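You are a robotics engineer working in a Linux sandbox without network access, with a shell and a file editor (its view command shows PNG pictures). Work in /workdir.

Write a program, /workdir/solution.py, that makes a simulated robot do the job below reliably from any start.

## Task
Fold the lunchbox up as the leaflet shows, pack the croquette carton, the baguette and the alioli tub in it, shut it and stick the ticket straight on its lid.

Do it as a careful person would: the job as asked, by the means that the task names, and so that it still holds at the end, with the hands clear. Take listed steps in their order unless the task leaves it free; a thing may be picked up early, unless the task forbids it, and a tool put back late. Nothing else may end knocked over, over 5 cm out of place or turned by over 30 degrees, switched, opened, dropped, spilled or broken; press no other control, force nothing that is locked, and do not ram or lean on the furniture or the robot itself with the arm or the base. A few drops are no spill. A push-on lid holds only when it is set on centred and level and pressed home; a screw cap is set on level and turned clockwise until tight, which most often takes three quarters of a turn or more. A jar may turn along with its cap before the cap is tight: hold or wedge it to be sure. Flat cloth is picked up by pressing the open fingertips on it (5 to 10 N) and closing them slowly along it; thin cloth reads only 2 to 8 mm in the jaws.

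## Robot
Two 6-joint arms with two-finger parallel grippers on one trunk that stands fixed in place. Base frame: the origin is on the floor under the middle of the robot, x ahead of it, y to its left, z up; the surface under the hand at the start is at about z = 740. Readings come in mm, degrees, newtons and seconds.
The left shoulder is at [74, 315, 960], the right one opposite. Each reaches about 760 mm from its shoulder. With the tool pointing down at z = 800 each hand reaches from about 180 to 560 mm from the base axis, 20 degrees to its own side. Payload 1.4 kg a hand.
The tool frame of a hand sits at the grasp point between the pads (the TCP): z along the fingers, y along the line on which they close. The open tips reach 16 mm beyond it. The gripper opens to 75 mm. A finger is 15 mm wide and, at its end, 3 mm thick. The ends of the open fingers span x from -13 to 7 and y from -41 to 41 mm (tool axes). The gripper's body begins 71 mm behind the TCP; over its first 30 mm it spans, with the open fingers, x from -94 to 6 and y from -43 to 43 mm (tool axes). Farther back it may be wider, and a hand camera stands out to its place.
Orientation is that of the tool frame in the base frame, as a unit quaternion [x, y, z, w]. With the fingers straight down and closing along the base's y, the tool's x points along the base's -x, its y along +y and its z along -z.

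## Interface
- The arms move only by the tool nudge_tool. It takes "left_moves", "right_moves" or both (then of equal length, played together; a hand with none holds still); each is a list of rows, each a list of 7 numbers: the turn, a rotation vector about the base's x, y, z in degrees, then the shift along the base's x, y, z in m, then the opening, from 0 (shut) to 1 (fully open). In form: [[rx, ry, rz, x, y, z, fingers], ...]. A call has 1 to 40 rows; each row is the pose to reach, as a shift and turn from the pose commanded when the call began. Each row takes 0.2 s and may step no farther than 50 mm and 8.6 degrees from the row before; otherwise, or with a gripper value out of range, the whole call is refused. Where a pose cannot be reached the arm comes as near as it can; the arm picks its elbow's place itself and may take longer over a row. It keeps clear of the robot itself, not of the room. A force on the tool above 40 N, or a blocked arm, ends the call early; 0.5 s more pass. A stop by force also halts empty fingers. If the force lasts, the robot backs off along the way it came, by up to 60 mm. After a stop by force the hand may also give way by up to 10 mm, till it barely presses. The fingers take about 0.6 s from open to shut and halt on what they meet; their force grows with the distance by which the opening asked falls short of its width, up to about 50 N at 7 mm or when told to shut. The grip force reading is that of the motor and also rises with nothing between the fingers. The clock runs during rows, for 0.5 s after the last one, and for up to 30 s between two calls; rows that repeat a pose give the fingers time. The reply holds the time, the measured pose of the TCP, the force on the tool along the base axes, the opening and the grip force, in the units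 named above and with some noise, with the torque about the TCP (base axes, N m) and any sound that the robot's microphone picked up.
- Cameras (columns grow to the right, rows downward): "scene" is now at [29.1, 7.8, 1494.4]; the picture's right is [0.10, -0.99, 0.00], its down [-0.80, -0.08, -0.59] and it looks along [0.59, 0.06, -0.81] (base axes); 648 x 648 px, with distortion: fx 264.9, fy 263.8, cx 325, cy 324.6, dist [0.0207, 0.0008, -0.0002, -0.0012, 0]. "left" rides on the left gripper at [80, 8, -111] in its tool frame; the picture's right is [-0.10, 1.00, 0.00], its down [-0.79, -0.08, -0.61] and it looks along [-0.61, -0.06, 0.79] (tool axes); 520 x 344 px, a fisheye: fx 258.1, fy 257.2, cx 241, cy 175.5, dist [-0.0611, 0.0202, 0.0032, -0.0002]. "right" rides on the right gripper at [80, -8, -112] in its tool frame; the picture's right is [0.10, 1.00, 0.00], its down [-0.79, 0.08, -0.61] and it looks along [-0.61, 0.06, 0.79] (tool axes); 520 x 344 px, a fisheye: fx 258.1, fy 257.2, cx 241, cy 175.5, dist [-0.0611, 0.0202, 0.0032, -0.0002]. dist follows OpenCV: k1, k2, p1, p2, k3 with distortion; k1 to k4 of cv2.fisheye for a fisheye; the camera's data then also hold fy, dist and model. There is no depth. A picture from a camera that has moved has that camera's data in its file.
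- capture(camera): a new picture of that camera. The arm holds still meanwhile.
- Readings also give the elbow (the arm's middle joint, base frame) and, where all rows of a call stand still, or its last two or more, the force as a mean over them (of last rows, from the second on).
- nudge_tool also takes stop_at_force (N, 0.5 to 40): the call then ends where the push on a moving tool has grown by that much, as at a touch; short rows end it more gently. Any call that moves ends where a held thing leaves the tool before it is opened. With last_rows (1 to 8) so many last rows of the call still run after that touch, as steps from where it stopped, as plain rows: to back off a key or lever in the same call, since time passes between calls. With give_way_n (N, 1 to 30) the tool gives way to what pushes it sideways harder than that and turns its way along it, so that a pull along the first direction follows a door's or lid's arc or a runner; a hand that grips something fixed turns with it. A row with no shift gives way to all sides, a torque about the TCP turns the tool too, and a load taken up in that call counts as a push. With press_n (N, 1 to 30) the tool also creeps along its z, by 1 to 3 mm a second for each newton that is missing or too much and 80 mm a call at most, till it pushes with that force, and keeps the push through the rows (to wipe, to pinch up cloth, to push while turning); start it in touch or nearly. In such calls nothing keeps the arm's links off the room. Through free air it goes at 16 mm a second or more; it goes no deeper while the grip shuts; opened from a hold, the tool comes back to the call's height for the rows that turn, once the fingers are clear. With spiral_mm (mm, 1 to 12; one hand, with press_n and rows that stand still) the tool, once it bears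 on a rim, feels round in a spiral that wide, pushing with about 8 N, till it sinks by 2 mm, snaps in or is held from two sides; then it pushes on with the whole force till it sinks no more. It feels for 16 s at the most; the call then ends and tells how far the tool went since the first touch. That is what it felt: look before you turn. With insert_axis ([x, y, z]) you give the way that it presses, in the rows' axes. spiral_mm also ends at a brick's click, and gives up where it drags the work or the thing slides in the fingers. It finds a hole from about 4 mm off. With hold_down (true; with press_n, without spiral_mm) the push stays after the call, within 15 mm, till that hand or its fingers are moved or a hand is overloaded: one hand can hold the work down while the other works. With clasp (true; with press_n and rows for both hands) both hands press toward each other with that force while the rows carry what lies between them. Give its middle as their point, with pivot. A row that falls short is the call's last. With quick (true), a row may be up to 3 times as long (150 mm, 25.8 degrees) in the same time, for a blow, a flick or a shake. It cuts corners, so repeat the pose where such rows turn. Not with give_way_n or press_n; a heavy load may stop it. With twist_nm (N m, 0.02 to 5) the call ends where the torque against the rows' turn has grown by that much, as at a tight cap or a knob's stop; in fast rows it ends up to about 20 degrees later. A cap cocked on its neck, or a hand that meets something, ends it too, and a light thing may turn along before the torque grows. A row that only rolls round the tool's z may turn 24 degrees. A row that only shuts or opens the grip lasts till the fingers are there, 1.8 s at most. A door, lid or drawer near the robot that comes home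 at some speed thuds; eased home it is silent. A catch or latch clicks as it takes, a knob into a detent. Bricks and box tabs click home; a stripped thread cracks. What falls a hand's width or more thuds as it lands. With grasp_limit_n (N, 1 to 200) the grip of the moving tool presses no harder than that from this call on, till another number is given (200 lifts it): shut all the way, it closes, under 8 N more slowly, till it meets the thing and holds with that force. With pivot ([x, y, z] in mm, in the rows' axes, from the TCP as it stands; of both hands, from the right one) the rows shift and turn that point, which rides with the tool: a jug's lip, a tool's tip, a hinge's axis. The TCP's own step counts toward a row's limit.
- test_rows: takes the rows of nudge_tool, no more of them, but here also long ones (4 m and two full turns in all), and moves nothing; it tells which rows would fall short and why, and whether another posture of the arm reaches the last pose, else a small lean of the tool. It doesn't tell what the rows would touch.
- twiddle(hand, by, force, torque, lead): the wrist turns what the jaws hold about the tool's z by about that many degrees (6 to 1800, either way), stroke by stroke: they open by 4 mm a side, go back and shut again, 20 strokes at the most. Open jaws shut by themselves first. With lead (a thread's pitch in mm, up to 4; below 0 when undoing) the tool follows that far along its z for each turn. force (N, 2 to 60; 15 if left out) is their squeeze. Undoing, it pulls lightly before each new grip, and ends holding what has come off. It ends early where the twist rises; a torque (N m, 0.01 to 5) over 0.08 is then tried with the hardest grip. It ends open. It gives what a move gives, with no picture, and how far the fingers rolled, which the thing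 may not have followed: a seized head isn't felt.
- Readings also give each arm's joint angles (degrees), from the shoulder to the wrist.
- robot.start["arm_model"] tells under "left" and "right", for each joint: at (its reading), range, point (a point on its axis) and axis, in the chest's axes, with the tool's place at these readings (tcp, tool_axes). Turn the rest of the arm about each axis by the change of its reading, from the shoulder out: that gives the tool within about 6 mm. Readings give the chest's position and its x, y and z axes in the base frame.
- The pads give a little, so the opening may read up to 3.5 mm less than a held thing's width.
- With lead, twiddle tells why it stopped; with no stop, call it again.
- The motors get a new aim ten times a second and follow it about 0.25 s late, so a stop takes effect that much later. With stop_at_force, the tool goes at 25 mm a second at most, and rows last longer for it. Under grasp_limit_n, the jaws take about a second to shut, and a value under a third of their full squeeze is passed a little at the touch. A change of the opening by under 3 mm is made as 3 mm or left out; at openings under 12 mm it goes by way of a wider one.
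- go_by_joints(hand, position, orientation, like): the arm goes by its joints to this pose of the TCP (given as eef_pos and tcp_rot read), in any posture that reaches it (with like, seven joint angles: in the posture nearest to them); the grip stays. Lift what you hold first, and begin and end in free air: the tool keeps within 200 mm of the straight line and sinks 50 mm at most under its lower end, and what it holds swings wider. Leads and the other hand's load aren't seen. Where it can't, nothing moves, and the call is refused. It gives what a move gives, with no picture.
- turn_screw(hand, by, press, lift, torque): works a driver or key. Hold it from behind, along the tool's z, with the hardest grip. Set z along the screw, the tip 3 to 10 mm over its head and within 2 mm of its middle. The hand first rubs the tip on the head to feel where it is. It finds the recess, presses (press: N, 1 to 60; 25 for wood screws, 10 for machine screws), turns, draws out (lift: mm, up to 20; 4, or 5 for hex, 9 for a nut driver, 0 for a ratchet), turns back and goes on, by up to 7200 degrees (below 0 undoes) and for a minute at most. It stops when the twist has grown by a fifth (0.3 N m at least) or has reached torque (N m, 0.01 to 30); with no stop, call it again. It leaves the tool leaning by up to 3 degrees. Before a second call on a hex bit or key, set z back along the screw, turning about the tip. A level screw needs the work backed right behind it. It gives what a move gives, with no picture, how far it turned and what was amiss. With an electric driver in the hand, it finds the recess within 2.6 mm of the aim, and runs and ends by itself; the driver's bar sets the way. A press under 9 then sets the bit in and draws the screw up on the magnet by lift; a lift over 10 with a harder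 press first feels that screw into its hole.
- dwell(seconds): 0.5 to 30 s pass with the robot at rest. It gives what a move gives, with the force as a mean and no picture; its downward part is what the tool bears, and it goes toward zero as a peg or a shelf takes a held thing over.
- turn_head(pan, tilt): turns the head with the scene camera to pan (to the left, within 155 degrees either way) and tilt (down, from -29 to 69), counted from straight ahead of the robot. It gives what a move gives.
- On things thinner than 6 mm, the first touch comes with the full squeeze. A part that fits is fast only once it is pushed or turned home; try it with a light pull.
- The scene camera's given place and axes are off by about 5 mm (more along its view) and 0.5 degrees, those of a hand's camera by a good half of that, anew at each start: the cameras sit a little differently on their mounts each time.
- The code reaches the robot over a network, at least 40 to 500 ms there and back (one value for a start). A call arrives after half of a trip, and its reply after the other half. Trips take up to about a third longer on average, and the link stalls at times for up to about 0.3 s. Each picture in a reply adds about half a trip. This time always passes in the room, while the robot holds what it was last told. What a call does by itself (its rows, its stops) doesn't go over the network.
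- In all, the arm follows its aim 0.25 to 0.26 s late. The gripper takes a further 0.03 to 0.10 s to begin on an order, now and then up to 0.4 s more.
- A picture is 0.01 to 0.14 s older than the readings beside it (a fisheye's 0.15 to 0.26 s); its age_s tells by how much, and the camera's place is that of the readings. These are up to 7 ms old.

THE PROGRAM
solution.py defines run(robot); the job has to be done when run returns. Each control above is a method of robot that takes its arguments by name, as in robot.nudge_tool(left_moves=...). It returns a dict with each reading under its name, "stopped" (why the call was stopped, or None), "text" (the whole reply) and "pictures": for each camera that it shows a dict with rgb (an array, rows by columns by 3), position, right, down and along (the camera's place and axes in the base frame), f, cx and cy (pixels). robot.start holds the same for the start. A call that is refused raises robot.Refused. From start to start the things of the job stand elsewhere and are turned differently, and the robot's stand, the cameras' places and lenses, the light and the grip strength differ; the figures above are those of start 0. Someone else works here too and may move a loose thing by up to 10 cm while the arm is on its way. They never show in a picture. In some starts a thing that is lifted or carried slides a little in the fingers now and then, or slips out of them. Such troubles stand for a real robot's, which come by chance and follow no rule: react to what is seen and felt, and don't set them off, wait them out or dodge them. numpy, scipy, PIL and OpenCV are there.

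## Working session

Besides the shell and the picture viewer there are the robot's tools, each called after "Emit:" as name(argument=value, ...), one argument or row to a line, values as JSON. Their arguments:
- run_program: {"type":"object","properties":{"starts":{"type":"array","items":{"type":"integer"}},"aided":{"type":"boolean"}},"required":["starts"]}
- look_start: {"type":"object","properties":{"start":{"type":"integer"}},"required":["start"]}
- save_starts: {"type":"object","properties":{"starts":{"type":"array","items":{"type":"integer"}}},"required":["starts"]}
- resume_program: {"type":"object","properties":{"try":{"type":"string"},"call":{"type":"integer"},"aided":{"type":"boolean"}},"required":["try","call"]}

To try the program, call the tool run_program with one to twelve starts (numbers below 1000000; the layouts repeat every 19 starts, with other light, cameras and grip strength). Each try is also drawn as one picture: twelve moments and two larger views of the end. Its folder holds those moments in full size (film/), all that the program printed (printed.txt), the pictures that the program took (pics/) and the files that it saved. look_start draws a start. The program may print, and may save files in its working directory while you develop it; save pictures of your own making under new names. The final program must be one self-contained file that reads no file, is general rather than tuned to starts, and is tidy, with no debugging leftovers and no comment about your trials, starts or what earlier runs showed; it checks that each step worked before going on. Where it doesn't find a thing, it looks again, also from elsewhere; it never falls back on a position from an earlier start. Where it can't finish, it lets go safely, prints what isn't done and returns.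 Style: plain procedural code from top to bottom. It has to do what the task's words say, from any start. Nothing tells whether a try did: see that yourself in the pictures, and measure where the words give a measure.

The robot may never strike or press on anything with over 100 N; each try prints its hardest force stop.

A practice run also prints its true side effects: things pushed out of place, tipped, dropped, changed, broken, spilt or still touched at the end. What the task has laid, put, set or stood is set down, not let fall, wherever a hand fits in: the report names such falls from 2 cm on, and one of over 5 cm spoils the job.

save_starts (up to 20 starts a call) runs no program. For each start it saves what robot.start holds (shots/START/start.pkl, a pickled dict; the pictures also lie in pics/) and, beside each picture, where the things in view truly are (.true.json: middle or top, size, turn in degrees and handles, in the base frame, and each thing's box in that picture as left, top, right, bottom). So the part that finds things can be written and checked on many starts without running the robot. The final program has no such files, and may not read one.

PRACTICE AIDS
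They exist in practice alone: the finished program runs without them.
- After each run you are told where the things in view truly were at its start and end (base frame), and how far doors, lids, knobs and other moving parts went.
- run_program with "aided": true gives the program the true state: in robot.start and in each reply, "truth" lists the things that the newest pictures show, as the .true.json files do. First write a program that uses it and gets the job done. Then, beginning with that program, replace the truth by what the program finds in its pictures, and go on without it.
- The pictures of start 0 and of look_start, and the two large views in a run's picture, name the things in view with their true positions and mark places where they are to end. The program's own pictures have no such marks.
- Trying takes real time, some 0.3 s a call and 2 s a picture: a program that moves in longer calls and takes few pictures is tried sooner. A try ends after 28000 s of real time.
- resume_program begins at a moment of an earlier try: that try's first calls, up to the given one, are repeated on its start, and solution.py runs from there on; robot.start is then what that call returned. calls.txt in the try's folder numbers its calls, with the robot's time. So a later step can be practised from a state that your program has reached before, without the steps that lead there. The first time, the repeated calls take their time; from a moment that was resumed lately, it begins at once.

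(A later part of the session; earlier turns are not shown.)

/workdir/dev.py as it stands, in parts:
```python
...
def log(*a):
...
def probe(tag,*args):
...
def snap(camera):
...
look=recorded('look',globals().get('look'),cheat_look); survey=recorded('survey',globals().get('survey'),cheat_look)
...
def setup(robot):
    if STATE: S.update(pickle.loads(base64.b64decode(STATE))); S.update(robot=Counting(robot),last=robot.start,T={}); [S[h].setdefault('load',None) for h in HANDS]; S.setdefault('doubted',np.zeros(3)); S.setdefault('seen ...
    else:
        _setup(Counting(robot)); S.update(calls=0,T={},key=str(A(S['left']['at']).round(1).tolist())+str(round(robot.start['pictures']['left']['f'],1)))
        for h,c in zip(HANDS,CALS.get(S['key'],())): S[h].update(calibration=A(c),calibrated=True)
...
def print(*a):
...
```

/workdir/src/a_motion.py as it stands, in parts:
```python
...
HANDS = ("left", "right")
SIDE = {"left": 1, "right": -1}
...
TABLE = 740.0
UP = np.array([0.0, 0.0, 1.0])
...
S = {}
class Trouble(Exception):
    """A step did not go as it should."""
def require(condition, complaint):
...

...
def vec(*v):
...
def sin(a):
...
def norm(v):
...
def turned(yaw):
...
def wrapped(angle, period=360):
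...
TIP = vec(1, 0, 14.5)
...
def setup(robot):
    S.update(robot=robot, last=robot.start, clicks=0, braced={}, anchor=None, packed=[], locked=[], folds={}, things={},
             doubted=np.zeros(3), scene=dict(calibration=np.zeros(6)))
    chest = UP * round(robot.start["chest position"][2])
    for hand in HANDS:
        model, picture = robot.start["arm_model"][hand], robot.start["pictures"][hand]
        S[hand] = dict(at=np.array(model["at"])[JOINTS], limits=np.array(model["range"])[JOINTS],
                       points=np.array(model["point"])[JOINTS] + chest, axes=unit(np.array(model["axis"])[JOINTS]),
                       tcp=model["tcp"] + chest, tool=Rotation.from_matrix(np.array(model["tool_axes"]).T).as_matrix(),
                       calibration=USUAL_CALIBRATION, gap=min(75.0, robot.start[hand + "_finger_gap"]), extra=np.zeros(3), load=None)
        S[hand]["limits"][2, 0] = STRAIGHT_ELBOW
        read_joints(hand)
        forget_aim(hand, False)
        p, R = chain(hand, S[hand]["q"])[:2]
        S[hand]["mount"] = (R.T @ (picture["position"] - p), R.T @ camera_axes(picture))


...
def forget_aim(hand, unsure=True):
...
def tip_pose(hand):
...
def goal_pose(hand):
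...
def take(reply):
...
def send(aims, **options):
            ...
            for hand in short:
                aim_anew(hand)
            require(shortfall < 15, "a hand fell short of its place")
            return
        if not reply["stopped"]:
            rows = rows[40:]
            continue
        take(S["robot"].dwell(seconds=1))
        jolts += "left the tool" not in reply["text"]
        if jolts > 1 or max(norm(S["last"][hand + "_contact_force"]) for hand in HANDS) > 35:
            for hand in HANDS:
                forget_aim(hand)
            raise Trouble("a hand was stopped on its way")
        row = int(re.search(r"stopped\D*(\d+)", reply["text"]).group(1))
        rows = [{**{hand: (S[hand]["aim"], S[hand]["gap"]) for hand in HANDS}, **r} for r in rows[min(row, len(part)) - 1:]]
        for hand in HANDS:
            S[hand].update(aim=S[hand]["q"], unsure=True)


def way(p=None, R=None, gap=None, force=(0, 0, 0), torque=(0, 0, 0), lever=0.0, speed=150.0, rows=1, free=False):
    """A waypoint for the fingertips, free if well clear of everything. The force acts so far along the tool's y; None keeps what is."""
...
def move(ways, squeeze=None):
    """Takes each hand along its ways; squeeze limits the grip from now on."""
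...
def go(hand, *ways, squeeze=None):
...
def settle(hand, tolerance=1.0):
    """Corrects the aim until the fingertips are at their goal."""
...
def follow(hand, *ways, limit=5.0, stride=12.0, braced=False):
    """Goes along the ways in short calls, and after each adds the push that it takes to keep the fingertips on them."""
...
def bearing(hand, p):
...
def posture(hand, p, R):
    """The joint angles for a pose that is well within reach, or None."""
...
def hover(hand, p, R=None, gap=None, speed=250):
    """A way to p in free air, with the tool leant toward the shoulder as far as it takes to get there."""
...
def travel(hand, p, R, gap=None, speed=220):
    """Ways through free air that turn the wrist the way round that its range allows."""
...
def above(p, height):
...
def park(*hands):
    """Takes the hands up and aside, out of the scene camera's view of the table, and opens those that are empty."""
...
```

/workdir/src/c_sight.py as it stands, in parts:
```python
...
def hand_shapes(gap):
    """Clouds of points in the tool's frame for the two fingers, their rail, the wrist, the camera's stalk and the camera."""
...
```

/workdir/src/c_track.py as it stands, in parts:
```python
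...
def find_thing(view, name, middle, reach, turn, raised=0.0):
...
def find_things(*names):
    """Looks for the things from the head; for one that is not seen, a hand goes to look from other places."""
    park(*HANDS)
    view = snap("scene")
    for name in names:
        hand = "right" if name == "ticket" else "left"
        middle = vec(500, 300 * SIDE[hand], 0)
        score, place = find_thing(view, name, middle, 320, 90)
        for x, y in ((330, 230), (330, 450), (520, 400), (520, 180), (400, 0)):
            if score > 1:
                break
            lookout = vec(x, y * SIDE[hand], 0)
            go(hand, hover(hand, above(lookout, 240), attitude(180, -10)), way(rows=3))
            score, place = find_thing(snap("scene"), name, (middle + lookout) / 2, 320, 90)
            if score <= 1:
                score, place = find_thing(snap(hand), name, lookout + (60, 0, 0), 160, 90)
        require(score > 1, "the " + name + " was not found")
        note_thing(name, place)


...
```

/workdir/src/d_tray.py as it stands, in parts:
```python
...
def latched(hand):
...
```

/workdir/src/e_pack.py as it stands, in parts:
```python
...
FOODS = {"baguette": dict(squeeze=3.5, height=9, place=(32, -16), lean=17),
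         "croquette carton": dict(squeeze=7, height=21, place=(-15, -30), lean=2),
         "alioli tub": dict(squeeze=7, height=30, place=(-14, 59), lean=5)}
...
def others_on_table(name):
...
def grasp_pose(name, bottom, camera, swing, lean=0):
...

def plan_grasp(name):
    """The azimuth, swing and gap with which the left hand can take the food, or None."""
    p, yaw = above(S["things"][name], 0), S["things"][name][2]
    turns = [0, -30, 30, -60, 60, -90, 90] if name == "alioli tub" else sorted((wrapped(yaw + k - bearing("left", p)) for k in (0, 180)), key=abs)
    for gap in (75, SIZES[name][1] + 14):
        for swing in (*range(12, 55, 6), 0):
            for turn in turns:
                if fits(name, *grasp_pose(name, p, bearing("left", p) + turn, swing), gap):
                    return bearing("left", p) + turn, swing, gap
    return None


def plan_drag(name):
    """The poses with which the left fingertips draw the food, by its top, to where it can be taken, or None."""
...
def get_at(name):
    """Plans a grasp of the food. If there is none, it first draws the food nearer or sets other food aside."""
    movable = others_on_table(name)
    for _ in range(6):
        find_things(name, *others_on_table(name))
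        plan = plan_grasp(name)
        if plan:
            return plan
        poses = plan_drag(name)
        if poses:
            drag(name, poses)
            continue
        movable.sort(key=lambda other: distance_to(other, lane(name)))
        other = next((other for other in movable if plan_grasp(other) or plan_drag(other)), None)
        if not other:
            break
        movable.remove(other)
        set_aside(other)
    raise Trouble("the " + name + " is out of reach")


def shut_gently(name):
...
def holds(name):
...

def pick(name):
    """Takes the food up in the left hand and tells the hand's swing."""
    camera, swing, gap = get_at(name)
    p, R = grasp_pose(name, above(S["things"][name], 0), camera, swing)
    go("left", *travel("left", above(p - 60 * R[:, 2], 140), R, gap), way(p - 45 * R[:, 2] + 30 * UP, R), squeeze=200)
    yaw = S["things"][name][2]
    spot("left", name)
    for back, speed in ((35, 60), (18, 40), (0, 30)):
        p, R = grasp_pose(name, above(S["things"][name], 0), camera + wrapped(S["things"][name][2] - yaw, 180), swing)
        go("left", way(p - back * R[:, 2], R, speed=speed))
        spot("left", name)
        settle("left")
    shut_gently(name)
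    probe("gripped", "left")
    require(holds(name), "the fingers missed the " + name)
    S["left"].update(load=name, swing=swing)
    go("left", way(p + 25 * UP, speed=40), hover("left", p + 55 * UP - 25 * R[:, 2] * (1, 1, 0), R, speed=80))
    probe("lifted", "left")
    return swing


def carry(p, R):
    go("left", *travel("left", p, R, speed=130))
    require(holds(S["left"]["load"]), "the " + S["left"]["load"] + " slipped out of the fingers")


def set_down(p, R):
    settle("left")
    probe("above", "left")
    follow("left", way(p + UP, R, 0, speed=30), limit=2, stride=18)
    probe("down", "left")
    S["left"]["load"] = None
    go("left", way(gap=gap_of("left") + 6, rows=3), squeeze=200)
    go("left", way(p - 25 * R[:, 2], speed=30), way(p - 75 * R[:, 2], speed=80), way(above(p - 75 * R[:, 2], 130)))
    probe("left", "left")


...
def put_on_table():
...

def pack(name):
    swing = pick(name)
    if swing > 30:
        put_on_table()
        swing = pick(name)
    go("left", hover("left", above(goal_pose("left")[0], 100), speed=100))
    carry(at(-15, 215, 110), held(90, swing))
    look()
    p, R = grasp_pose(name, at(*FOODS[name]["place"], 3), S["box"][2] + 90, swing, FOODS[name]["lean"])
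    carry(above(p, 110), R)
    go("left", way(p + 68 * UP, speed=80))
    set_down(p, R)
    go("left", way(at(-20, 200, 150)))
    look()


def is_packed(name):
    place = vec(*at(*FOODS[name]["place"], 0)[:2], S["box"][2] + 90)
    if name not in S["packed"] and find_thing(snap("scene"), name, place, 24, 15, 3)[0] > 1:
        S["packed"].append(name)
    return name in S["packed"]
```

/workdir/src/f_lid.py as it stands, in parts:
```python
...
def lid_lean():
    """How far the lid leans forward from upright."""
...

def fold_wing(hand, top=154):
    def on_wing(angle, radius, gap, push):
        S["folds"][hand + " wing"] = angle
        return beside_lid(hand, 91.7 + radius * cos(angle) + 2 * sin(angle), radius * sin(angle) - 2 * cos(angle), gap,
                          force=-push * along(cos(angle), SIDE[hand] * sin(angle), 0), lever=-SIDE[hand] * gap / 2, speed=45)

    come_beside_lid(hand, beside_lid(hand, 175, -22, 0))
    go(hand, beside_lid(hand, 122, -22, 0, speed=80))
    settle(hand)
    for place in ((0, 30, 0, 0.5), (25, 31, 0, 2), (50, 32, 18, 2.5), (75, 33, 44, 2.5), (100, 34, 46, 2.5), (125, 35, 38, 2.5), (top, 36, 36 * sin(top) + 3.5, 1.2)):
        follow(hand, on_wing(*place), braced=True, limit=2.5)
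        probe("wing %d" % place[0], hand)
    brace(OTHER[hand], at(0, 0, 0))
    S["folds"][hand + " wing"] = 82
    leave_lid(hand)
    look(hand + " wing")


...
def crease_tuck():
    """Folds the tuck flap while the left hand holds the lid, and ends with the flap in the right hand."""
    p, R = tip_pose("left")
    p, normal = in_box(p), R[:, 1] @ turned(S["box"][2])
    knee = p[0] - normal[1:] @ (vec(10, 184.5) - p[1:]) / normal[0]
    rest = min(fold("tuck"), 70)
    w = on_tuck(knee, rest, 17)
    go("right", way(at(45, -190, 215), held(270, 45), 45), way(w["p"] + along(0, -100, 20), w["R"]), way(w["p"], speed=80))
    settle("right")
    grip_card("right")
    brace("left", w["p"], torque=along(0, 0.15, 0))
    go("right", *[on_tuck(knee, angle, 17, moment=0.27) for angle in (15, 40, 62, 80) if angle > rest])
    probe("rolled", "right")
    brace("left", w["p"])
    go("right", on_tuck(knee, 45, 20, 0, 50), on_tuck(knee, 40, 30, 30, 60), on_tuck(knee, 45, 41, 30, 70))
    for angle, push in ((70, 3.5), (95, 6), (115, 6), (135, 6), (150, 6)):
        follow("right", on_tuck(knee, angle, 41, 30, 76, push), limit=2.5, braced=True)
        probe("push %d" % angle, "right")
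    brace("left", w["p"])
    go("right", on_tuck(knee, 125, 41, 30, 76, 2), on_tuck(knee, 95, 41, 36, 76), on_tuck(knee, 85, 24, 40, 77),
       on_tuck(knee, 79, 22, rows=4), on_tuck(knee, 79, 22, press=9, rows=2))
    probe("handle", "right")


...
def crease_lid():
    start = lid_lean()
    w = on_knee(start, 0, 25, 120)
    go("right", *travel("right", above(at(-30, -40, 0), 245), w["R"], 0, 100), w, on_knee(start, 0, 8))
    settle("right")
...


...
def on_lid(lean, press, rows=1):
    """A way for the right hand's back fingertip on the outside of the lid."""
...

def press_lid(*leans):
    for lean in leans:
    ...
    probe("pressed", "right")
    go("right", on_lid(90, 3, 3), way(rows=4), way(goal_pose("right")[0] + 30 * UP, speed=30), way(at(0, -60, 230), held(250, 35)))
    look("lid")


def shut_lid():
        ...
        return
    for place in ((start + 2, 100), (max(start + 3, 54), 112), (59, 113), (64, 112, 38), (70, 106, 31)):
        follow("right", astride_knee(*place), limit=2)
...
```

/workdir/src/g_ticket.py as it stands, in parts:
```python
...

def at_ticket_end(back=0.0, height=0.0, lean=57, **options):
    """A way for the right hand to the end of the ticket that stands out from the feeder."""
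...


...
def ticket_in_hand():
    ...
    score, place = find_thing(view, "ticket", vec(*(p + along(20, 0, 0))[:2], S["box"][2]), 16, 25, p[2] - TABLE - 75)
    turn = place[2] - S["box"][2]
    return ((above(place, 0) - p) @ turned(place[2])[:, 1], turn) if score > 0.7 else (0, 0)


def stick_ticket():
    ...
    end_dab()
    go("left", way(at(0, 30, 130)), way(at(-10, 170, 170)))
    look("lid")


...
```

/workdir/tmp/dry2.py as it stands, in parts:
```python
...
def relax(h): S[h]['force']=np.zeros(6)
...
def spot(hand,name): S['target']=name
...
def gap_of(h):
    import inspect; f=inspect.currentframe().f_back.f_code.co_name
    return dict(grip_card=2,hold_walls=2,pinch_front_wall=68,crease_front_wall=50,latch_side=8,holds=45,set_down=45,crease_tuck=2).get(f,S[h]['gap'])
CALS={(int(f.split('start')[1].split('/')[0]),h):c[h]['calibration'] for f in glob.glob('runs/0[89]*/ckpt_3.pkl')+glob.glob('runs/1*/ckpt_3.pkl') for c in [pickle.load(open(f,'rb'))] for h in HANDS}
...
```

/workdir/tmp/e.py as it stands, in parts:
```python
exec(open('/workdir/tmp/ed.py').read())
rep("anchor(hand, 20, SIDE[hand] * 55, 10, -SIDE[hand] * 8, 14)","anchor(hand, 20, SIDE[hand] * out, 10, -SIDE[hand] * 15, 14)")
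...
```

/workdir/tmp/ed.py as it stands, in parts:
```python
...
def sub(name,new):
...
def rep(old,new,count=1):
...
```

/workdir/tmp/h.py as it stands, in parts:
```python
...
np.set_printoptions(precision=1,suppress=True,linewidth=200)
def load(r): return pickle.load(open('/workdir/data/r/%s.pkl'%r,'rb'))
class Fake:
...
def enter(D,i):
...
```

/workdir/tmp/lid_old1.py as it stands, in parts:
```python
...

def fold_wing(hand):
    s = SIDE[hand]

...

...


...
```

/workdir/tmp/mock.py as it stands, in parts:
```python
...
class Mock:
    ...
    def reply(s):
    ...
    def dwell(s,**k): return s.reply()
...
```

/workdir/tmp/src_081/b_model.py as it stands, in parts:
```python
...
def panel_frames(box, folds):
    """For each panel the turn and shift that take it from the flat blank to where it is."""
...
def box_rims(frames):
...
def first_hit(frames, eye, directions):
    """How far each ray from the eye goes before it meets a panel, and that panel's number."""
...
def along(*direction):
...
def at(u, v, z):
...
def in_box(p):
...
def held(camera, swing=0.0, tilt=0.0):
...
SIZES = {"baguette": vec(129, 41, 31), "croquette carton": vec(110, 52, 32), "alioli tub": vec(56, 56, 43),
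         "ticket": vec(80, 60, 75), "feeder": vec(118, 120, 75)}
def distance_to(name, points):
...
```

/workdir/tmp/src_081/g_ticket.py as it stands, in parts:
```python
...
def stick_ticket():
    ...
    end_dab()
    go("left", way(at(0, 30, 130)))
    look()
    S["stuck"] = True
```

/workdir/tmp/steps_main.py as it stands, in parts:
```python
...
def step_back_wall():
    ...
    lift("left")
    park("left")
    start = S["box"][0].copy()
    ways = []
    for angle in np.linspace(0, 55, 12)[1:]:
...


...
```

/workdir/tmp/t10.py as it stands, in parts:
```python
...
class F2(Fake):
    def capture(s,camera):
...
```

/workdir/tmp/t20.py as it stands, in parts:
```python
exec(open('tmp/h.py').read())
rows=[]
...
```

View /workdir/tmp/a.png

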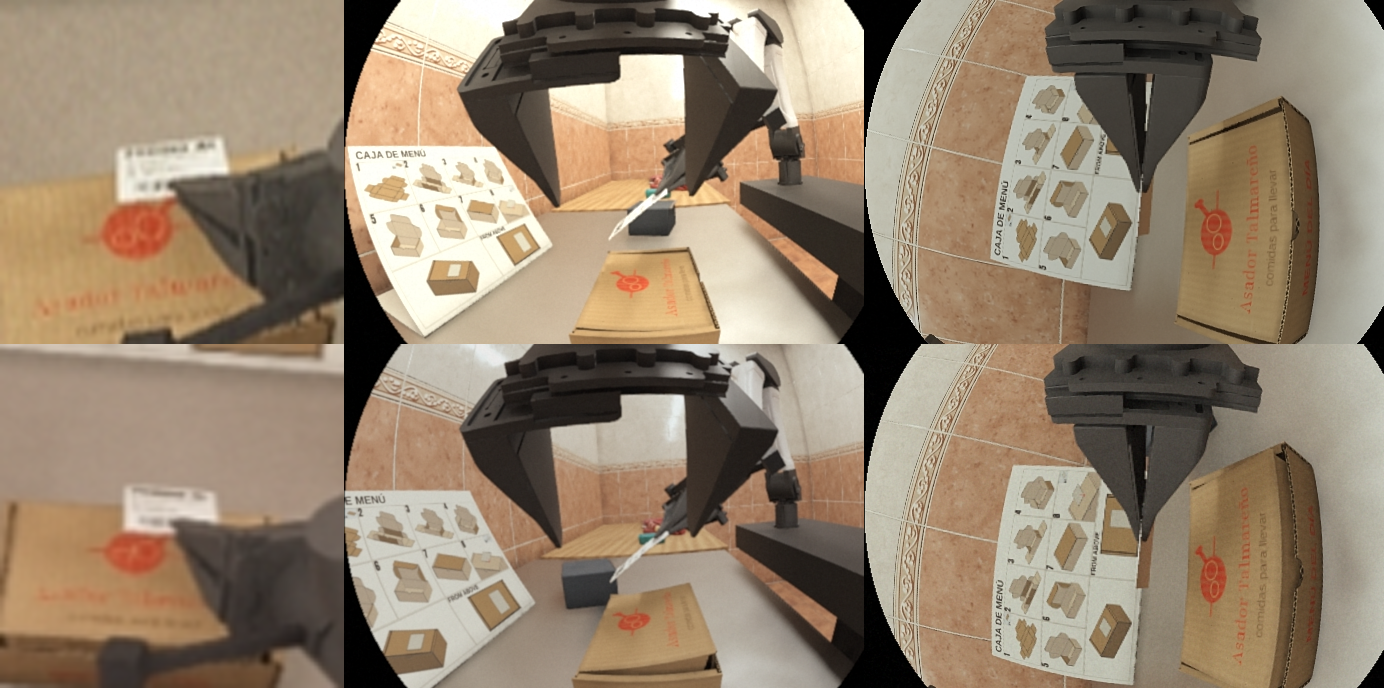

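```bash
cd /workdir && cat > tmp/tk.py <<'E'
import sys,glob,re
for f in sorted(glob.glob('runs/%s/log.txt'%sys.argv[1])):
    s=open(f).read()
    if '===== 20' not in s: continue
    s=s[s.index('===== 19'):]
    lids=[]
    for l in s.split('\n'):
        w=l.split()
        if not w or w[0] in('lid','astride','=====','in'): continue
        m=re.search(r'\blid=(-?\d+)',l)
        if m and (not lids or lids[-1][1]!=m.group(1)): lids.append((w[0][:3],m.group(1)))
    print(f[5:8],f.split('start')[1][:-8],re.findall(r'tic\[ *(-?\d+)\. +(-?\d+)\.\] y(-?\d+) z\d+ t(\d+)',s).__repr__().replace("'",''),re.findall(r'inhand.*(\[.*\])',s),' '.join(a+b for a,b in lids))
E
python3 tmp/tk.py '08[2-9]*'
```

```text
082 0 [(9, -20, -1, 38), (4, -21, -0, 2)] ['[  77.2 -264.1   19.4]'] pre91 loo89 gri91 loo87 low91 loo87
082 13 [(10, -14, -0, 37), (6, -19, -2, 2)] ['[ 116.5 -470.5   21.3]'] pre91 loo87 loo85 low91 loo86
083 3 [(7, -16, 1, 37), (4, -20, 1, 2)] ['[-0.4  0.3]'] pre91 gri90 bac91 loo88
083 7 [(4, -18, -2, 38), (1, -18, 0, 2)] ['[ 3.5 -1.7]'] pre91 loo88
086 10 [(7, -21, -2, 37), (4, -20, 2, 2)] ['[ 0.1 -1.3]'] pre91 loo90 low91 low90 low89 low81 low85 dab88 bac90 dab91 loo88
086 11 [(9, -15, -1, 37), (6, -22, 1, 2)] ['[ 3.1 -1.3]'] pre91 loo90 low91 dab89 bac91 loo89
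086 12 [(4, -23, -1, 38), (1, -19, 3, 2)] ['[-1.6 -1.3]'] pre91 loo90 low91 low90 dab91 loo88
086 8 [(4, -17, -1, 38), (1, -20, 2, 2)] ['[ 4.4 -3.7]'] pre91 loo90 low91 low90 dab91 loo88
086 9 [(9, -18, -1, 37), (5, -22, 1, 2)] ['[ 2.9 -2.3]'] pre91 loo83 gue81 sur84 pre91 dab90 dab91 loo88
088 40 [(12, -21, -0, 38), (7, -20, 1, 2)] ['[-2.4 -0.7]'] pre91 loo90 low91 loo88
088 42 [(8, -15, 0, 37), (-2, -23, 1, 2)] ['[ 5.  -0.3]'] pre91 loo89 low91 low86 dab88 bac91 loo88
088 52 [(5, -16, -1, 37), (1, -20, 2, 2)] ['[ 3.9 -2. ]'] pre91 loo90 low91 loo88
088 54 [(4, -22, -2, 38), (0, -22, 3, 2)] ['[ 1.8 -2.3]'] pre91 low90 dab91 loo88
088 56 [(5, -18, 1, 38), (1, -23, 2, 2)] ['[ 2.  -0.3]'] pre91 low90 dab91 loo88
089 38 [(7, -19, 1, 38), (-0, -19, 1, 2)] ['[0.6 0.7]'] pre91 loo85 gri81 loo83 low81 low82 low86 dab89 bac91 loo89
089 39 [(7, -18, -1, 38), (-0, -19, 2, 2)] ['[ 1.8 -2. ]'] pre91 loo90 low91 dab88 bac91 loo89
089 43 [(10, -17, -0, 38), (8, -19, 0, 2)] ['[ 1.5 -1.7]'] pre91 loo84 gue82 sur85 gri82 loo84 low82 low87 dab89 bac91 loo88
089 44 [(6, -19, -2, 38), (4, -19, 2, 2)] ['[ 2.2 -3. ]'] pre91 loo90 low91 dab89 bac91 loo89
089 53 [(8, -18, -0, 38), (4, -22, -1, 2)] ['[ 0.9 -0.3]'] pre91 loo89 low91 low90 bac91 loo88
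089 55 [(10, -18, -1, 37), (6, -23, 1, 2)] ['[ 1.5 -2. ]'] pre91 loo90 low91 loo88
089 58 [(6, -21, -2, 38), (4, -22, 7, 2)] ['[ 1.8 -4.7]'] pre91 loo90 low91 low88 dab89 bac91 loo90
089 62 [(6, -19, -1, 38), (6, -20, 1, 2)] ['[ 1.9 -2.7]'] pre91 loo90 low91 dab90 bac91 loo88
```

```bash
cd /workdir && cat > tmp/tk2.py <<'E'
import sys,glob,re
for f in sorted(glob.glob('runs/%s/log.txt'%sys.argv[1])):
    s=open(f).read()
    if '===== 20' not in s: continue
    a=s[s.index('===== 17'):s.index('===== 18')]; b=s[s.index('===== 18'):s.index('===== 19')]; c=s[s.index('===== 19'):]
    tr=lambda t,k:[int(x) for l in t.split('\n') if '|' in l and 'ERR' not in l for x in re.findall(r'\b%s=(-?\d+)'%k,l)]
    print(f[5:8],f.split('start')[1][:-8],'max',[max(tr(a,k)+[0]) for k in('tuck','LW','RW')],'rest',[(tr(b,k)+tr(c,k)+[0])[0] for k in('tuck','LW','RW')],'lidmax',max(tr(b,'lid')),'rest',tr(c,'lid')[0],'shut tuck',tr(c,'tuck')[:9:2],tr(c,'tuck')[-1:],'creep',min(tr(c[c.index('pressed'):c.index('lower')],'lid')))
E
python3 tmp/tk2.py '08[2-9]*'; tail -1 runs/089_start43/calls.txt; cat > solution.py <<'E'
def run(robot):
    for k in (0.5,3,10,30,30):
        robot.dwell(seconds=k); r=robot.capture(camera='scene')
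        print([(t['name'][9:],t['now']) for t in r['truth'] if t['name'][9:] in('lid','tuck flap','front wall','back wall','left lid wing')])
E
```

```text
082 0 max [159, 153, 155] rest [83, 82, 85] lidmax 80 rest 46 shut tuck [80, 102, 105, 103, 91] [89] creep 91
082 13 max [158, 153, 153] rest [83, 84, 83] lidmax 80 rest 46 shut tuck [79, 103, 104, 102, 93] [89] creep 91
083 3 max [162, 155, 155] rest [85, 82, 85] lidmax 79 rest 43 shut tuck [80, 109, 112, 103, 90] [89] creep 90
083 7 max [157, 153, 156] rest [83, 82, 85] lidmax 79 rest 46 shut tuck [79, 107, 107, 102, 93] [89] creep 91
086 10 max [168, 154, 155] rest [87, 85, 85] lidmax 80 rest 45 shut tuck [80, 109, 111, 103, 93] [89] creep 91
086 11 max [154, 155, 155] rest [83, 86, 84] lidmax 80 rest 45 shut tuck [81, 101, 105, 102, 93] [88] creep 91
086 12 max [164, 155, 153] rest [86, 86, 85] lidmax 78 rest 43 shut tuck [82, 112, 115, 103, 93] [89] creep 91
086 8 max [160, 154, 154] rest [88, 84, 87] lidmax 78 rest 45 shut tuck [82, 110, 114, 103, 92] [89] creep 91
086 9 max [159, 158, 155] rest [87, 85, 86] lidmax 78 rest 42 shut tuck [82, 110, 117, 103, 94] [89] creep 81
088 40 max [160, 156, 161] rest [86, 84, 87] lidmax 79 rest 42 shut tuck [81, 110, 115, 103, 93] [88] creep 91
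088 42 max [168, 155, 156] rest [87, 83, 85] lidmax 76 rest 41 shut tuck [84, 111, 116, 104, 93] [89] creep 91
088 52 max [153, 153, 153] rest [83, 82, 81] lidmax 79 rest 45 shut tuck [80, 104, 104, 101, 94] [89] creep 91
088 54 max [154, 156, 155] rest [82, 86, 83] lidmax 78 rest 42 shut tuck [81, 106, 108, 102, 92] [89] creep 91
088 56 max [162, 153, 153] rest [88, 82, 84] lidmax 77 rest 41 shut tuck [84, 109, 114, 103, 91] [89] creep 91
089 38 max [162, 154, 152] rest [85, 83, 81] lidmax 79 rest 42 shut tuck [82, 110, 113, 104, 91] [89] creep 81
089 39 max [159, 153, 157] rest [85, 82, 85] lidmax 77 rest 42 shut tuck [82, 110, 115, 103, 92] [89] creep 91
089 43 max [158, 156, 154] rest [88, 90, 82] lidmax 82 rest 46 shut tuck [79, 105, 108, 102, 92] [89] creep 82
089 44 max [153, 153, 153] rest [84, 84, 85] lidmax 80 rest 44 shut tuck [82, 103, 104, 102, 91] [89] creep 91
089 53 max [155, 154, 154] rest [86, 83, 86] lidmax 78 rest 43 shut tuck [81, 107, 110, 102, 92] [89] creep 91
089 55 max [156, 153, 154] rest [83, 83, 82] lidmax 80 rest 43 shut tuck [79, 109, 112, 102, 93] [89] creep 91
089 58 max [162, 156, 158] rest [88, 87, 86] lidmax 78 rest 45 shut tuck [81, 110, 115, 103, 94] [89] creep 91
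089 62 max [156, 157, 154] rest [83, 85, 82] lidmax 78 rest 45 shut tuck [82, 106, 108, 103, 94] [89] creep 91
979 1341.4 s nudge_tool
```

Emit:
resume_program(
  try="089_start43",
  call=979,
  aided=true,
)

```text
start 43: the program ran to its end; ended at 1418 s after 10 calls; force stops 2, the hardest at 46 N; side effects: none; picture: runs/091_start43/film.png
truly, at the start (base frame, mm): lunchbox middle [352.0, 15.0, 741.0], turned -94.0 degrees; croquette carton middle [649.0, 224.0, 756.0], turned -86.0 degrees; lunchbox inside top [356.0, 14.0, 743.0], turned -94.0 degrees; baguette middle [661.0, 353.0, 755.0], turned 151.0 degrees; alioli tub middle [465.0, 390.0, 762.0], turned 42.0 degrees; ticket middle [598.0, -298.0, 815.0], turned -98.0 degrees; lunchbox right outer wall middle [343.0, -120.0, 741.0], turned to 0.0 degrees (shut 90.0, open 0.0); lunchbox right wall top middle [341.0, -155.0, 741.0], turned to 0.0 degrees (shut 90.0, open 0.0); lunchbox right front ear middle [252.0, -107.0, 741.0], turned to -0.0 degrees (shut 90.0, open 0.0); lunchbox right inner wall middle [339.0, -189.0, 741.0], turned to 0.0 degrees (shut 90.0, open 0.0); lunchbox right back ear middle [435.0, -119.0, 741.0], turned to 0.0 degrees (shut 90.0, open 0.0); lunchbox front wall middle [260.0, 21.0, 741.0], turned to 0.0 degrees (shut 90.0, open 0.0); lunchbox left inner wall middle [365.0, 218.0, 741.0], turned to 0.0 degrees (shut 90.0, open 0.0); lunchbox back wall middle [445.0, 8.0, 741.0], turned to -0.0 degrees (shut 90.0, open 0.0); lunchbox left wall top middle [363.0, 184.0, 741.0], turned to 0.0 degrees (shut 90.0, open 0.0); lunchbox left front ear middle [269.0, 148.0, 741.0], turned to -0.0 degrees (shut 90.0, open 0.0)
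truly, at the end (base frame, mm): lunchbox middle [411.0, -6.0, 741.0], turned -88.0 degrees; croquette carton middle [395.0, -35.0, 759.0], turned -88.0 degrees; lunchbox inside top [415.0, -6.0, 743.0], turned -88.0 degrees; baguette middle [447.0, -19.0, 758.0], turned 93.0 degrees; alioli tub middle [395.0, 54.0, 765.0], turned -58.0 degrees; ticket middle [419.0, -26.0, 804.0], turned -88.0 degrees; lunchbox left wall top middle [407.0, 94.0, 804.0], turned to 94.0 degrees (shut 90.0, open 0.0); lunchbox right wall top middle [414.0, -106.0, 804.0], turned to 92.9 degrees (shut 90.0, open 0.0); lunchbox left front ear middle [373.0, 93.0, 772.0], turned to 89.5 degrees (shut 90.0, open 0.0); lunchbox right front ear middle [380.0, -107.0, 772.0], turned to 89.5 degrees (shut 90.0, open 0.0); lunchbox left outer wall middle [407.0, 97.0, 773.0], turned to 89.6 degrees (shut 90.0, open 0.0); lunchbox right outer wall middle [414.0, -110.0, 773.0], turned to 89.6 degrees (shut 90.0, open 0.0); lunchbox left inner wall middle [408.0, 90.0, 773.0], turned to 85.4 degrees (shut 90.0, open 0.0); lunchbox left lid wing middle [408.0, 86.0, 779.0], turned to 89.9 degrees (shut 90.0, open 0.0); lunchbox right inner wall middle [414.0, -102.0, 773.0], turned to 86.4 degrees (shut 90.0, open 0.0); lunchbox right lid wing middle [414.0, -98.0, 779.0], turned to 89.0 degrees (shut 90.0, open 0.0)
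truly, parts that move: lunchbox right outer wall turns from 90 (shut) to 0 (open) degrees: 0 at the start, 0 to 90.4 on the way, 89.6 at the end; lunchbox right wall top turns from 90 (shut) to 0 (open) degrees: 0 at the start, -0.1 to 99.1 on the way, 92.9 at the end; lunchbox right front ear turns from 90 (shut) to 0 (open) degrees: -0 at the start, -0 to 170.3 on the way, 89.5 at the end; lunchbox right inner wall turns from 90 (shut) to 0 (open) degrees: 0 at the start, -0.1 to 106.4 on the way, 86.4 at the end; lunchbox right back ear turns from 90 (shut) to 0 (open) degrees: 0 at the start, 0 to 172 on the way, 89.6 at the end; lunchbox front wall turns from 90 (shut) to 0 (open) degrees: 0 at the start, 0 to 129.5 on the way, 89.2 at the end; lunchbox left inner wall turns from 90 (shut) to 0 (open) degrees: 0 at the start, 0 to 96.5 on the way, 85.4 at the end; lunchbox back wall turns from 90 (shut) to 0 (open) degrees: -0 at the start, -0 to 91.2 on the way, 91.2 at the end
[('left lid wing', 89.9)]
[('left lid wing', 89.9)]
[('left lid wing', 89.9)]
[('left lid wing', 89.9)]
[('left lid wing', 89.9)]
```

```bash
cd /workdir && python3 mk.py --trouble 5; ls runs/091_start43/pics | head -20; python3 - <<'E'
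import cv2,glob,numpy as np
fs=sorted(glob.glob('runs/091_start43/pics/*scene.png'))[-5:]
ims=[cv2.imread(f) for f in fs]
a=np.hstack([cv2.resize(i[300:420,270:410],None,fx=3,fy=3,interpolation=cv2.INTER_CUBIC) for i in (ims[0],ims[2],ims[4])])
f=cv2.imread('runs/091_start43/film.png'); print(f.shape)
b=f[int(f.shape[0]*0.6):]; b=cv2.resize(b,(a.shape[1],int(b.shape[0]*a.shape[1]/b.shape[1])),interpolation=cv2.INTER_AREA)
cv2.imwrite('tmp/a.png',np.vstack([a,b]))
E
```

```text
1042_scene.json
1042_scene.png
1044_scene.json
1044_scene.png
1046_scene.json
1046_scene.png
1048_scene.json
1048_scene.png
1050_scene.json
1050_scene.png
(1000, 1280, 3)
```

View /workdir/tmp/a.png

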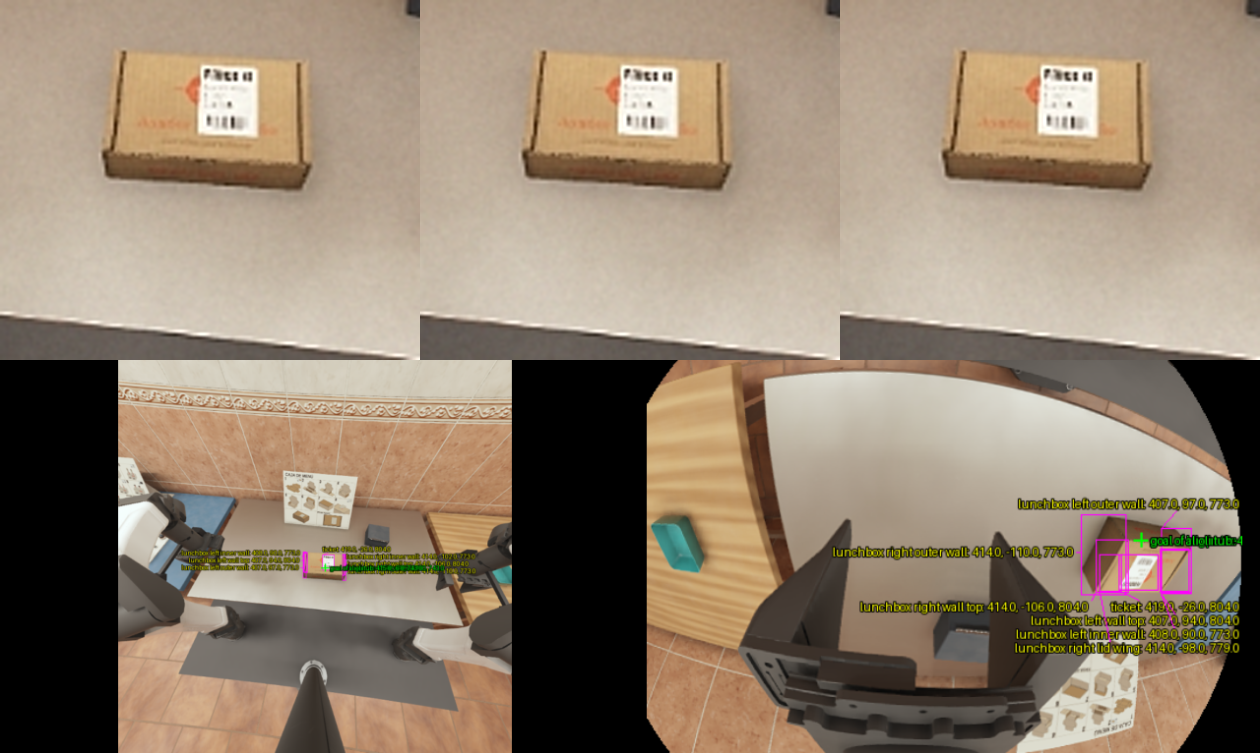

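```bash
cd /workdir && export OMP_NUM_THREADS=1 && python3 - <<'E'
exec(open('tmp/ed.py').read())
# lid margin
rep('def fold_wing(hand, top=154):','def fold_wing(hand):')
rep('''    for place in ((0, 30, 0, 0.5), (25, 31, 0, 2), (50, 32, 18, 2.5), (75, 33, 44, 2.5), (100, 34, 46, 2.5), (125, 35, 38, 2.5), (top, 36, 36 * sin(top) + 3.5, 1.2)):''',
'''    for place in ((0, 30, 0, 0.5), (25, 31, 0, 2), (50, 32, 18, 2.5), (75, 33, 44, 2.5), (100, 34, 46, 2.5),
                  (125, 35, 38, 2.5), (148, 36, 22.5, 1.2)):''')
rep('(135, 6), (150, 6)):','(130, 6), (142, 6)):')
rep('((start + 2, 100), (max(start + 3, 54), 112), (59, 113), (64, 112, 38), (70, 106, 31))','((start + 2, 100), (max(start + 3, 54), 114), (59, 116), (64, 114, 38), (70, 107, 31))')
rep('''    go("right", on_lid(90, 3, 3), way(rows=4), way(goal_pose("right")[0] + 30 * UP, speed=30), way(at(0, -60, 230), held(250, 35)))
    look("lid")
''','''    go("right", on_lid(90, 3, 3), way(rows=4), way(goal_pose("right")[0] + 30 * UP, speed=30), way(at(0, -60, 180), held(250, 35)))
    watch_lid()
''')
rep('''def press_lid(*leans):''','''def watch_lid():
    """Looks at the lid from low down on both sides, after it has had time to creep open."""
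    move({hand: [*travel(hand, at(-10, SIDE[hand] * 150, 170), held(180 - 75 * SIDE[hand], 35), 75),
                 way(at(-10, SIDE[hand] * 130, 135), held(180 - 75 * SIDE[hand], 52))] for hand in HANDS})
    take(S["robot"].dwell(seconds=8))
    look("lid")


def press_lid(*leans):''')
rep('''    go("left", way(at(0, 30, 130)), way(at(-10, 170, 170)))
    look("lid")
''','''    go("left", way(at(0, 30, 130)))
    watch_lid()
''')
rep('''    start = lid_lean()
    w = on_lid(start, 0) if start > 68''','''    park("left")
    start = lid_lean()
    w = on_lid(start, 0) if start > 68''')
rep('''    turn = place[2] - S["box"][2]
    return ((above(place, 0) - p) @ turned(place[2])[:, 1], turn) if score > 0.7 else (0, 0)''','''    aside, turn = (above(place, 0) - p) @ turned(place[2])[:, 1], place[2] - S["box"][2] - DROOP_TURN
    return (aside, turn if abs(turn) > 3.5 else 0) if score > 0.7 else (0, 0)''')
rep('''def at_ticket_end(''','''# How far a ticket that is held straight seems turned as it droops from the slanting fingers.
DROOP_TURN = -2


def at_ticket_end(''')
# slips
rep('''        jolts += "left the tool" not in reply["text"]
        if jolts > 1 or max(norm(S["last"][hand + "_contact_force"]) for hand in HANDS) > 35:
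            for hand in HANDS:
                forget_aim(hand)
            raise Trouble("a hand was stopped on its way")
''','''        slipped = "left the tool" in reply["text"]
        jolts += not slipped
        if slipped and S["left"]["load"] or jolts > 1 or max(norm(S["last"][hand + "_contact_force"]) for hand in HANDS) > 35:
            for hand in HANDS:
                forget_aim(hand)
            raise Trouble("something slipped out of the fingers" if slipped else "a hand was stopped on its way")
''')
rep('packed=[], locked=[]','laid=[], packed=[], locked=[]')
rep("S.setdefault('doubted',np.zeros(3));","S.setdefault('doubted',np.zeros(3)); S.setdefault('laid',[]);")
sub('fits','''
def lies_in_box(name):
    return latched("left") and np.all(np.abs(in_box(above(S["things"][name], 0))[:2]) < (60, 95))


def fits(name, p, R, gap, margin=10):
    """Whether the left hand gets there with ease, and without touching the robot, the lunchbox or other food."""
    cloud, middle = (np.concatenate(hand_shapes(gap)) - TIP) @ R.T + p, p - 100 * R[:, 2]
    frames = panel_frames(S["box"], S["folds"])
    rims = box_rims(frames)
    return (np.all((cloud[:, 0] > 200) | (cloud[:, 2] > 875)) and cloud[:, 2].min() > TABLE
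            and all(distance_to(other, cloud) > 3 for other in others_on_table(name))
            and first_hit(frames, middle, cloud - middle)[0].min() > 1
            and np.all(norm(rims[rims[:, 2] > TABLE + 8, None] - cloud) > margin)
            and posture("left", p + (12, 0, 0), R) is not None and posture("left", p - 45 * R[:, 2] + 25 * UP, R) is not None)
''')
sub('plan_grasp','''
def bottom_of(name):
    return above(S["things"][name], 3 * lies_in_box(name))


def plan_grasp(name):
    """The azimuth, swing, lean and gap with which the left hand can take the food, or None. By the box it makes do with less room."""
    p, yaw, width = bottom_of(name), S["things"][name][2], SIZES[name][1]
    ahead = bearing("left", p)
    turns = [0, -30, 30, -60, 60, -90, 90] if name == "alioli tub" else sorted((wrapped(yaw + k - ahead) for k in (0, 180)), key=abs)
    choices = [(0, 75, 10), (0, width + 14, 10)]
    if latched("left") and norm(in_box(p)) < 220:
        choices += [(lean, width + room, 2) for room in (14, 8) for lean in (0, 9, -9, 17, -17)]
    for lean, gap, margin in choices:
        for swing in (*range(12, 55, 6), 0):
            for turn in turns:
                if fits(name, *grasp_pose(name, p, ahead + turn, swing, lean), gap, margin):
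                    return ahead + turn, swing, lean, gap
    return None
''')
sub('pick','''
def pick(name):
    """Takes the food up in the left hand, just high enough to clear what lies around it."""
    camera, swing, lean, gap = get_at(name)
    p, R = grasp_pose(name, bottom_of(name), camera, swing, lean)
    go("left", *travel("left", above(p - 60 * R[:, 2] + along(-40, 120, 0) * lies_in_box(name), 140), R, gap),
       hover("left", above(p - 60 * R[:, 2], 140), R), way(p - 45 * R[:, 2] + 30 * UP, R), squeeze=200)
    yaw = S["things"][name][2]
    spot("left", name)
    for back, speed in ((35, 60), (18, 40), (0, 30)):
        p, R = grasp_pose(name, bottom_of(name), camera + wrapped(S["things"][name][2] - yaw, 180), swing, lean)
        go("left", way(p - back * R[:, 2], R, speed=speed))
        spot("left", name)
        probe("nearing", "left")
        require((tip_pose("left")[0] - goal_pose("left")[0])[2] < 8, "a finger came down on the " + name)
        settle("left")
    shut_gently(name)
    probe("gripped", "left")
    require(holds(name), "the fingers missed the " + name)
    S["left"].update(load=name, swing=swing, lean=lean)
    if lies_in_box(name):
        go("left", way(p - 85 * R[:, 2], speed=40), way(at(-15, 200, 110), held(90, swing, lean), speed=130))
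    else:
        go("left", way(p + 25 * UP, speed=40), hover("left", p + 55 * UP - 25 * R[:, 2] * (1, 1, 0), R, speed=80))
    probe("lifted", "left")
''')
E
grep -n "swing" src/e_pack.py | tail -14
```

```text
143:    p, R = grasp_pose(name, bottom_of(name), camera, swing, lean)
149:        p, R = grasp_pose(name, bottom_of(name), camera + wrapped(S["things"][name][2] - yaw, 180), swing, lean)
158:    S["left"].update(load=name, swing=swing, lean=lean)
160:        go("left", way(p - 85 * R[:, 2], speed=40), way(at(-15, 200, 110), held(90, swing, lean), speed=130))
188:def free_place(name, swing):
197:            if room > 0 and score > best[0] and fits(name, *grasp_pose(name, vec(x, y, TABLE), 180, swing), 75):
204:    name, swing = S["left"]["load"], S["left"]["swing"]
205:    S["things"][name] = free_place(name, swing)
206:    p, R = grasp_pose(name, above(S["things"][name], 0), 180, swing)
237:    swing = pick(name)
238:    if swing > 30:
240:        swing = pick(name)
242:    carry(at(-15, 215, 110), held(90, swing))
244:    p, R = grasp_pose(name, at(*FOODS[name]["place"], 3), S["box"][2] + 90, swing, FOODS[name]["lean"])
```

```bash
cd /workdir && export OMP_NUM_THREADS=1 && cat > tmp/t21.py <<'E'
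exec(open('tmp/h.py').read())
for f in sorted(glob.glob('data/r/%s.pkl'%sys.argv[1])):
    D=pickle.load(open(f,'rb')); out=[]
    for i,e in enumerate(D['events']):
        n=e['before']['left'].get('load')
        if e['kind']=='look' and n and n in e['truth']['things']:
            enter(D,i); p,R=tip_pose('left'); t=e['truth']; z,tilt=t['more'][n]
            g=grasp_pose(n,above(t['things'][n],z-SIZES[n][2]/2),S['box'][2]+90,S['left'].get('swing',12))[0]
            out.append('%s%s t%d'%(n[0],(g-p).round().astype(int).tolist(),tilt))
    print(f[7:-4],' '.join(out).replace(', ',','))
E
python3 tmp/t21.py '08[6-9]*'
```

```text
086_10 b[1,4,1] t0 c[0,3,3] t0 a[0,3,0] t0
086_11 b[1,4,1] t0 c[1,2,-1] t0 a[1,1,-1] t0
086_12 b[1,4,-1] t0 c[1,2,0] t0 a[1,4,-1] t0
086_2 b[1,4,0] t2
086_8 b[2,5,1] t1 c[2,1,1] t0 a[1,3,-3] t1
086_9 b[0,5,1] t2 c[-1,0,1] t1 a[0,0,2] t0
088_39 
088_40 b[0,5,0] t5 c[1,2,0] t0 a[2,5,-1] t0
088_42 b[-1,4,-1] t3 c[-2,-2,-1] t0 a[-2,-1,0] t0
088_43 
088_44 b[1,4,0] t5
088_52 b[1,4,0] t0 c[0,2,0] t0 a[0,-3,2] t0
088_53 b[0,2,2] t0
088_54 b[0,0,-1] t0 c[2,0,0] t0 a[1,-3,-1] t0
088_55 
088_56 b[-1,4,0] t0 c[-1,1,1] t0 a[-1,1,-1] t0
089_38 b[1,4,1] t1 c[1,0,1] t0 a[1,-2,1] t1
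089_39 b[-7,5,-4] t140 c[-3,2,-1] t1 a[-3,3,1] t0
089_43 b[1,6,1] t1 c[0,3,1] t0 a[1,1,2] t0
089_44 b[1,4,1] t0 c[1,4,0] t0 a[2,2,1] t0
089_53 b[0,6,1] t1 c[0,2,2] t0 a[0,3,-3] t0
089_55 b[0,5,0] t4 c[1,4,0] t1 a[0,4,0] t0
089_58 b[-2,6,2] t0 c[-1,-1,0] t0 a[-1,0,1] t0
089_62 b[0,5,1] t0 c[-1,2,-1] t1 a[0,-2,-1] t2
```

```bash
cd /workdir && export OMP_NUM_THREADS=1 && python3 - <<'E'
exec(open('tmp/ed.py').read())
rep('''    go("left", *travel("left", above(p - 60 * R[:, 2] + along(-40, 120, 0) * lies_in_box(name), 140), R, gap),
       hover("left", above(p - 60 * R[:, 2], 140), R), way(p - 45 * R[:, 2] + 30 * UP, R), squeeze=200)
''','''    go("left", *travel("left", above(p - 60 * R[:, 2], 140), R, gap), way(p - 45 * R[:, 2] + 30 * UP, R), squeeze=200)
''')
rep('"""Takes the food up in the left hand, just high enough to clear what lies around it."""','"""Takes the food up in the left hand and tells the hand\'s swing."""')
rep('S["left"].update(load=name, swing=swing, lean=lean)','S["left"].update(load=name, swing=swing)')
rep('way(at(-15, 200, 110), held(90, swing, lean), speed=130))','way(at(-15, 200, 110), held(90, swing), speed=130))')
rep('''    probe("lifted", "left")

''','''    probe("lifted", "left")
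    return swing

''')
sub('carry','''
def check_hold():
    require(holds(S["left"]["load"]), "something slipped out of the fingers")


def carry(p, R):
    go("left", *travel("left", p, R, speed=130))
    check_hold()
''')
sub('set_down','''
def set_down(p, R, *via):
    settle("left", 1.5)
    probe("above", "left")
    follow("left", *[way(point, R, 0, speed=30) for point in (*via, p + UP)], limit=2, stride=18)
    probe("down", "left")
    check_hold()
    S["left"]["load"] = None
    go("left", way(gap=gap_of("left") + 6, rows=3), squeeze=200)
    go("left", way(p - 25 * R[:, 2], speed=30), way(p - 75 * R[:, 2], speed=80), way(above(p - 75 * R[:, 2], 130)))
    probe("left", "left")
''')
sub('pack','''
def pack(name):
    """Lowers the food into the box clear of the lid, and lays it in its place."""
    swing = pick(name)
    if swing > 30:
        put_on_table()
        swing = pick(name)
    go("left", hover("left", above(goal_pose("left")[0], 100), speed=100))
    carry(at(-15, 215, 110), held(90, swing))
    look()
    u, v = FOODS[name]["place"]
    p, R = grasp_pose(name, at(u, v, 3), S["box"][2] + 90, swing, FOODS[name]["lean"])
    entry = p + along(min(0, 12 - u), 0, 0)
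    carry(above(entry, 110), R)
    go("left", way(entry + 48 * UP, speed=70))
    set_down(p, R, entry + 14 * UP)
    go("left", way(at(-20, 200, 150)))
    look()
''')
sub('is_packed','''
def is_packed(name):
    """Whether the food lies in its place. What fell into the box is not packed until it has been laid anew."""
    place = vec(*at(*FOODS[name]["place"], 0)[:2], S["box"][2] + 90)
    if name not in (*S["packed"], S["fallen"]) and find_thing(snap("scene"), name, place, 24, 15, 3)[0] > 1:
        S["packed"].append(name)
    return name in S["packed"]
''')
rep('laid=[], packed=[], locked=[]','fallen=None, packed=[], locked=[]')
rep("S.setdefault('laid',[]);","S.setdefault('fallen',None);")
rep('''    S["left"].update(load=name, swing=swing)
''','''    S["left"].update(load=name, swing=swing)
    S["fallen"] = None
''')
rep('''    S["left"]["load"] = None
    for hand in sorted''','''    if S["left"]["load"]:
        S["fallen"], S["left"]["load"] = S["left"]["load"], None
    for hand in sorted''')
rep('''    for hand in HANDS:
        relax(hand)
    if S["left"]["load"] and holds''','''    for hand in HANDS:
        relax(hand)
    if S["left"]["load"]:
        shut_gently(S["left"]["load"])
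    if S["left"]["load"] and holds''')
rep('''        poses = plan_drag(name)
        if poses:
''','''        if lies_in_box(name):
            S["fallen"] = None
            raise Trouble("the " + name + " fell into the box, and the fingers do not fit beside it")
        poses = plan_drag(name)
        if poses:
''')
rep('''        middle = vec(500, 300 * SIDE[hand], 0)
        score, place = find_thing(view, name, middle, 320, 90)''','''        middle = vec(500, 270 * SIDE[hand], 0)
        score, place = find_thing(view, name, middle, 350, 90)''')
E
cat > tmp/drop.py <<'E'

# fault injection for recovery tests: open the fingers at a chosen point of the way into the box
DROPS=dict(__DROPS__)
_carry=carry
def carry(p,R):
    n=S['left']['load']
    if n in DROPS and abs(in_box(p)[1])<90:
        v=DROPS.pop(n); p0=goal_pose('left')[0]; k=min(1,(in_box(p0)[1]-v)/(in_box(p0)[1]-in_box(p)[1]))
        _carry(p0+(p-p0)*k,R); go('left',way(gap=75,rows=3),squeeze=200); probe('drop!','left'); raise Trouble('dropped for test')
    _carry(p,R)
E
time python3 tmp/dry2.py "[7]" 55 5 | cut -c1-250; python3 mk.py --cheat look,survey,things,spot && timeout 500 python3 tmp/mock.py 9 2>&1 | tail -2
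```

```text
#1820 the left side sprang open
9 2522.000000000022Traceback (most recent call last):
  File "/workdir/tmp/dry2.py", line 86, in <module>
    for n in eval(sys.argv[1]): dry(n,int(sys.argv[2]),float(sys.argv[3]),eval(sys.argv[4]) if len(sys.argv)>4 and sys.argv[4]!='-p' else None)
                                ~~~^^^^^^^^^^^^^^^^^^^^^^^^^^^^^^^^^^^^^^^^^^^^^^^^^^^^^^^^^^^^^^^^^^^^^^^^^^^^^^^^^^^^^^^^^^^^^^^^^^^^^^^^^^^^
  File "/workdir/tmp/dry2.py", line 77, in dry
    try: step(*args)
         ~~~~^^^^^^^
  File "src/f_lid.py", line 183, in shut_lid
    press_lid(73, 81, 89)
    ~~~~~~~~~^^^^^^^^^^^^
  File "src/f_lid.py", line 165, in press_lid
    watch_lid()
    ~~~~~~~~~^^
  File "src/f_lid.py", line 154, in watch_lid
    take(S["robot"].dwell(seconds=8))
    ~~~~^^^^^^^^^^^^^^^^^^^^^^^^^^^^^
  File "src/a_motion.py", line 172, in take
    S["clicks"] += sum(line.count("click") for line in reply["text"].split("\n") if line.startswith("heard"))
                                                       ~~~~~^^^^^^^^
TypeError: 'NoneType' object is not subscriptable

real	0m21.138s
user	0m20.330s
sys	0m0.216s
```

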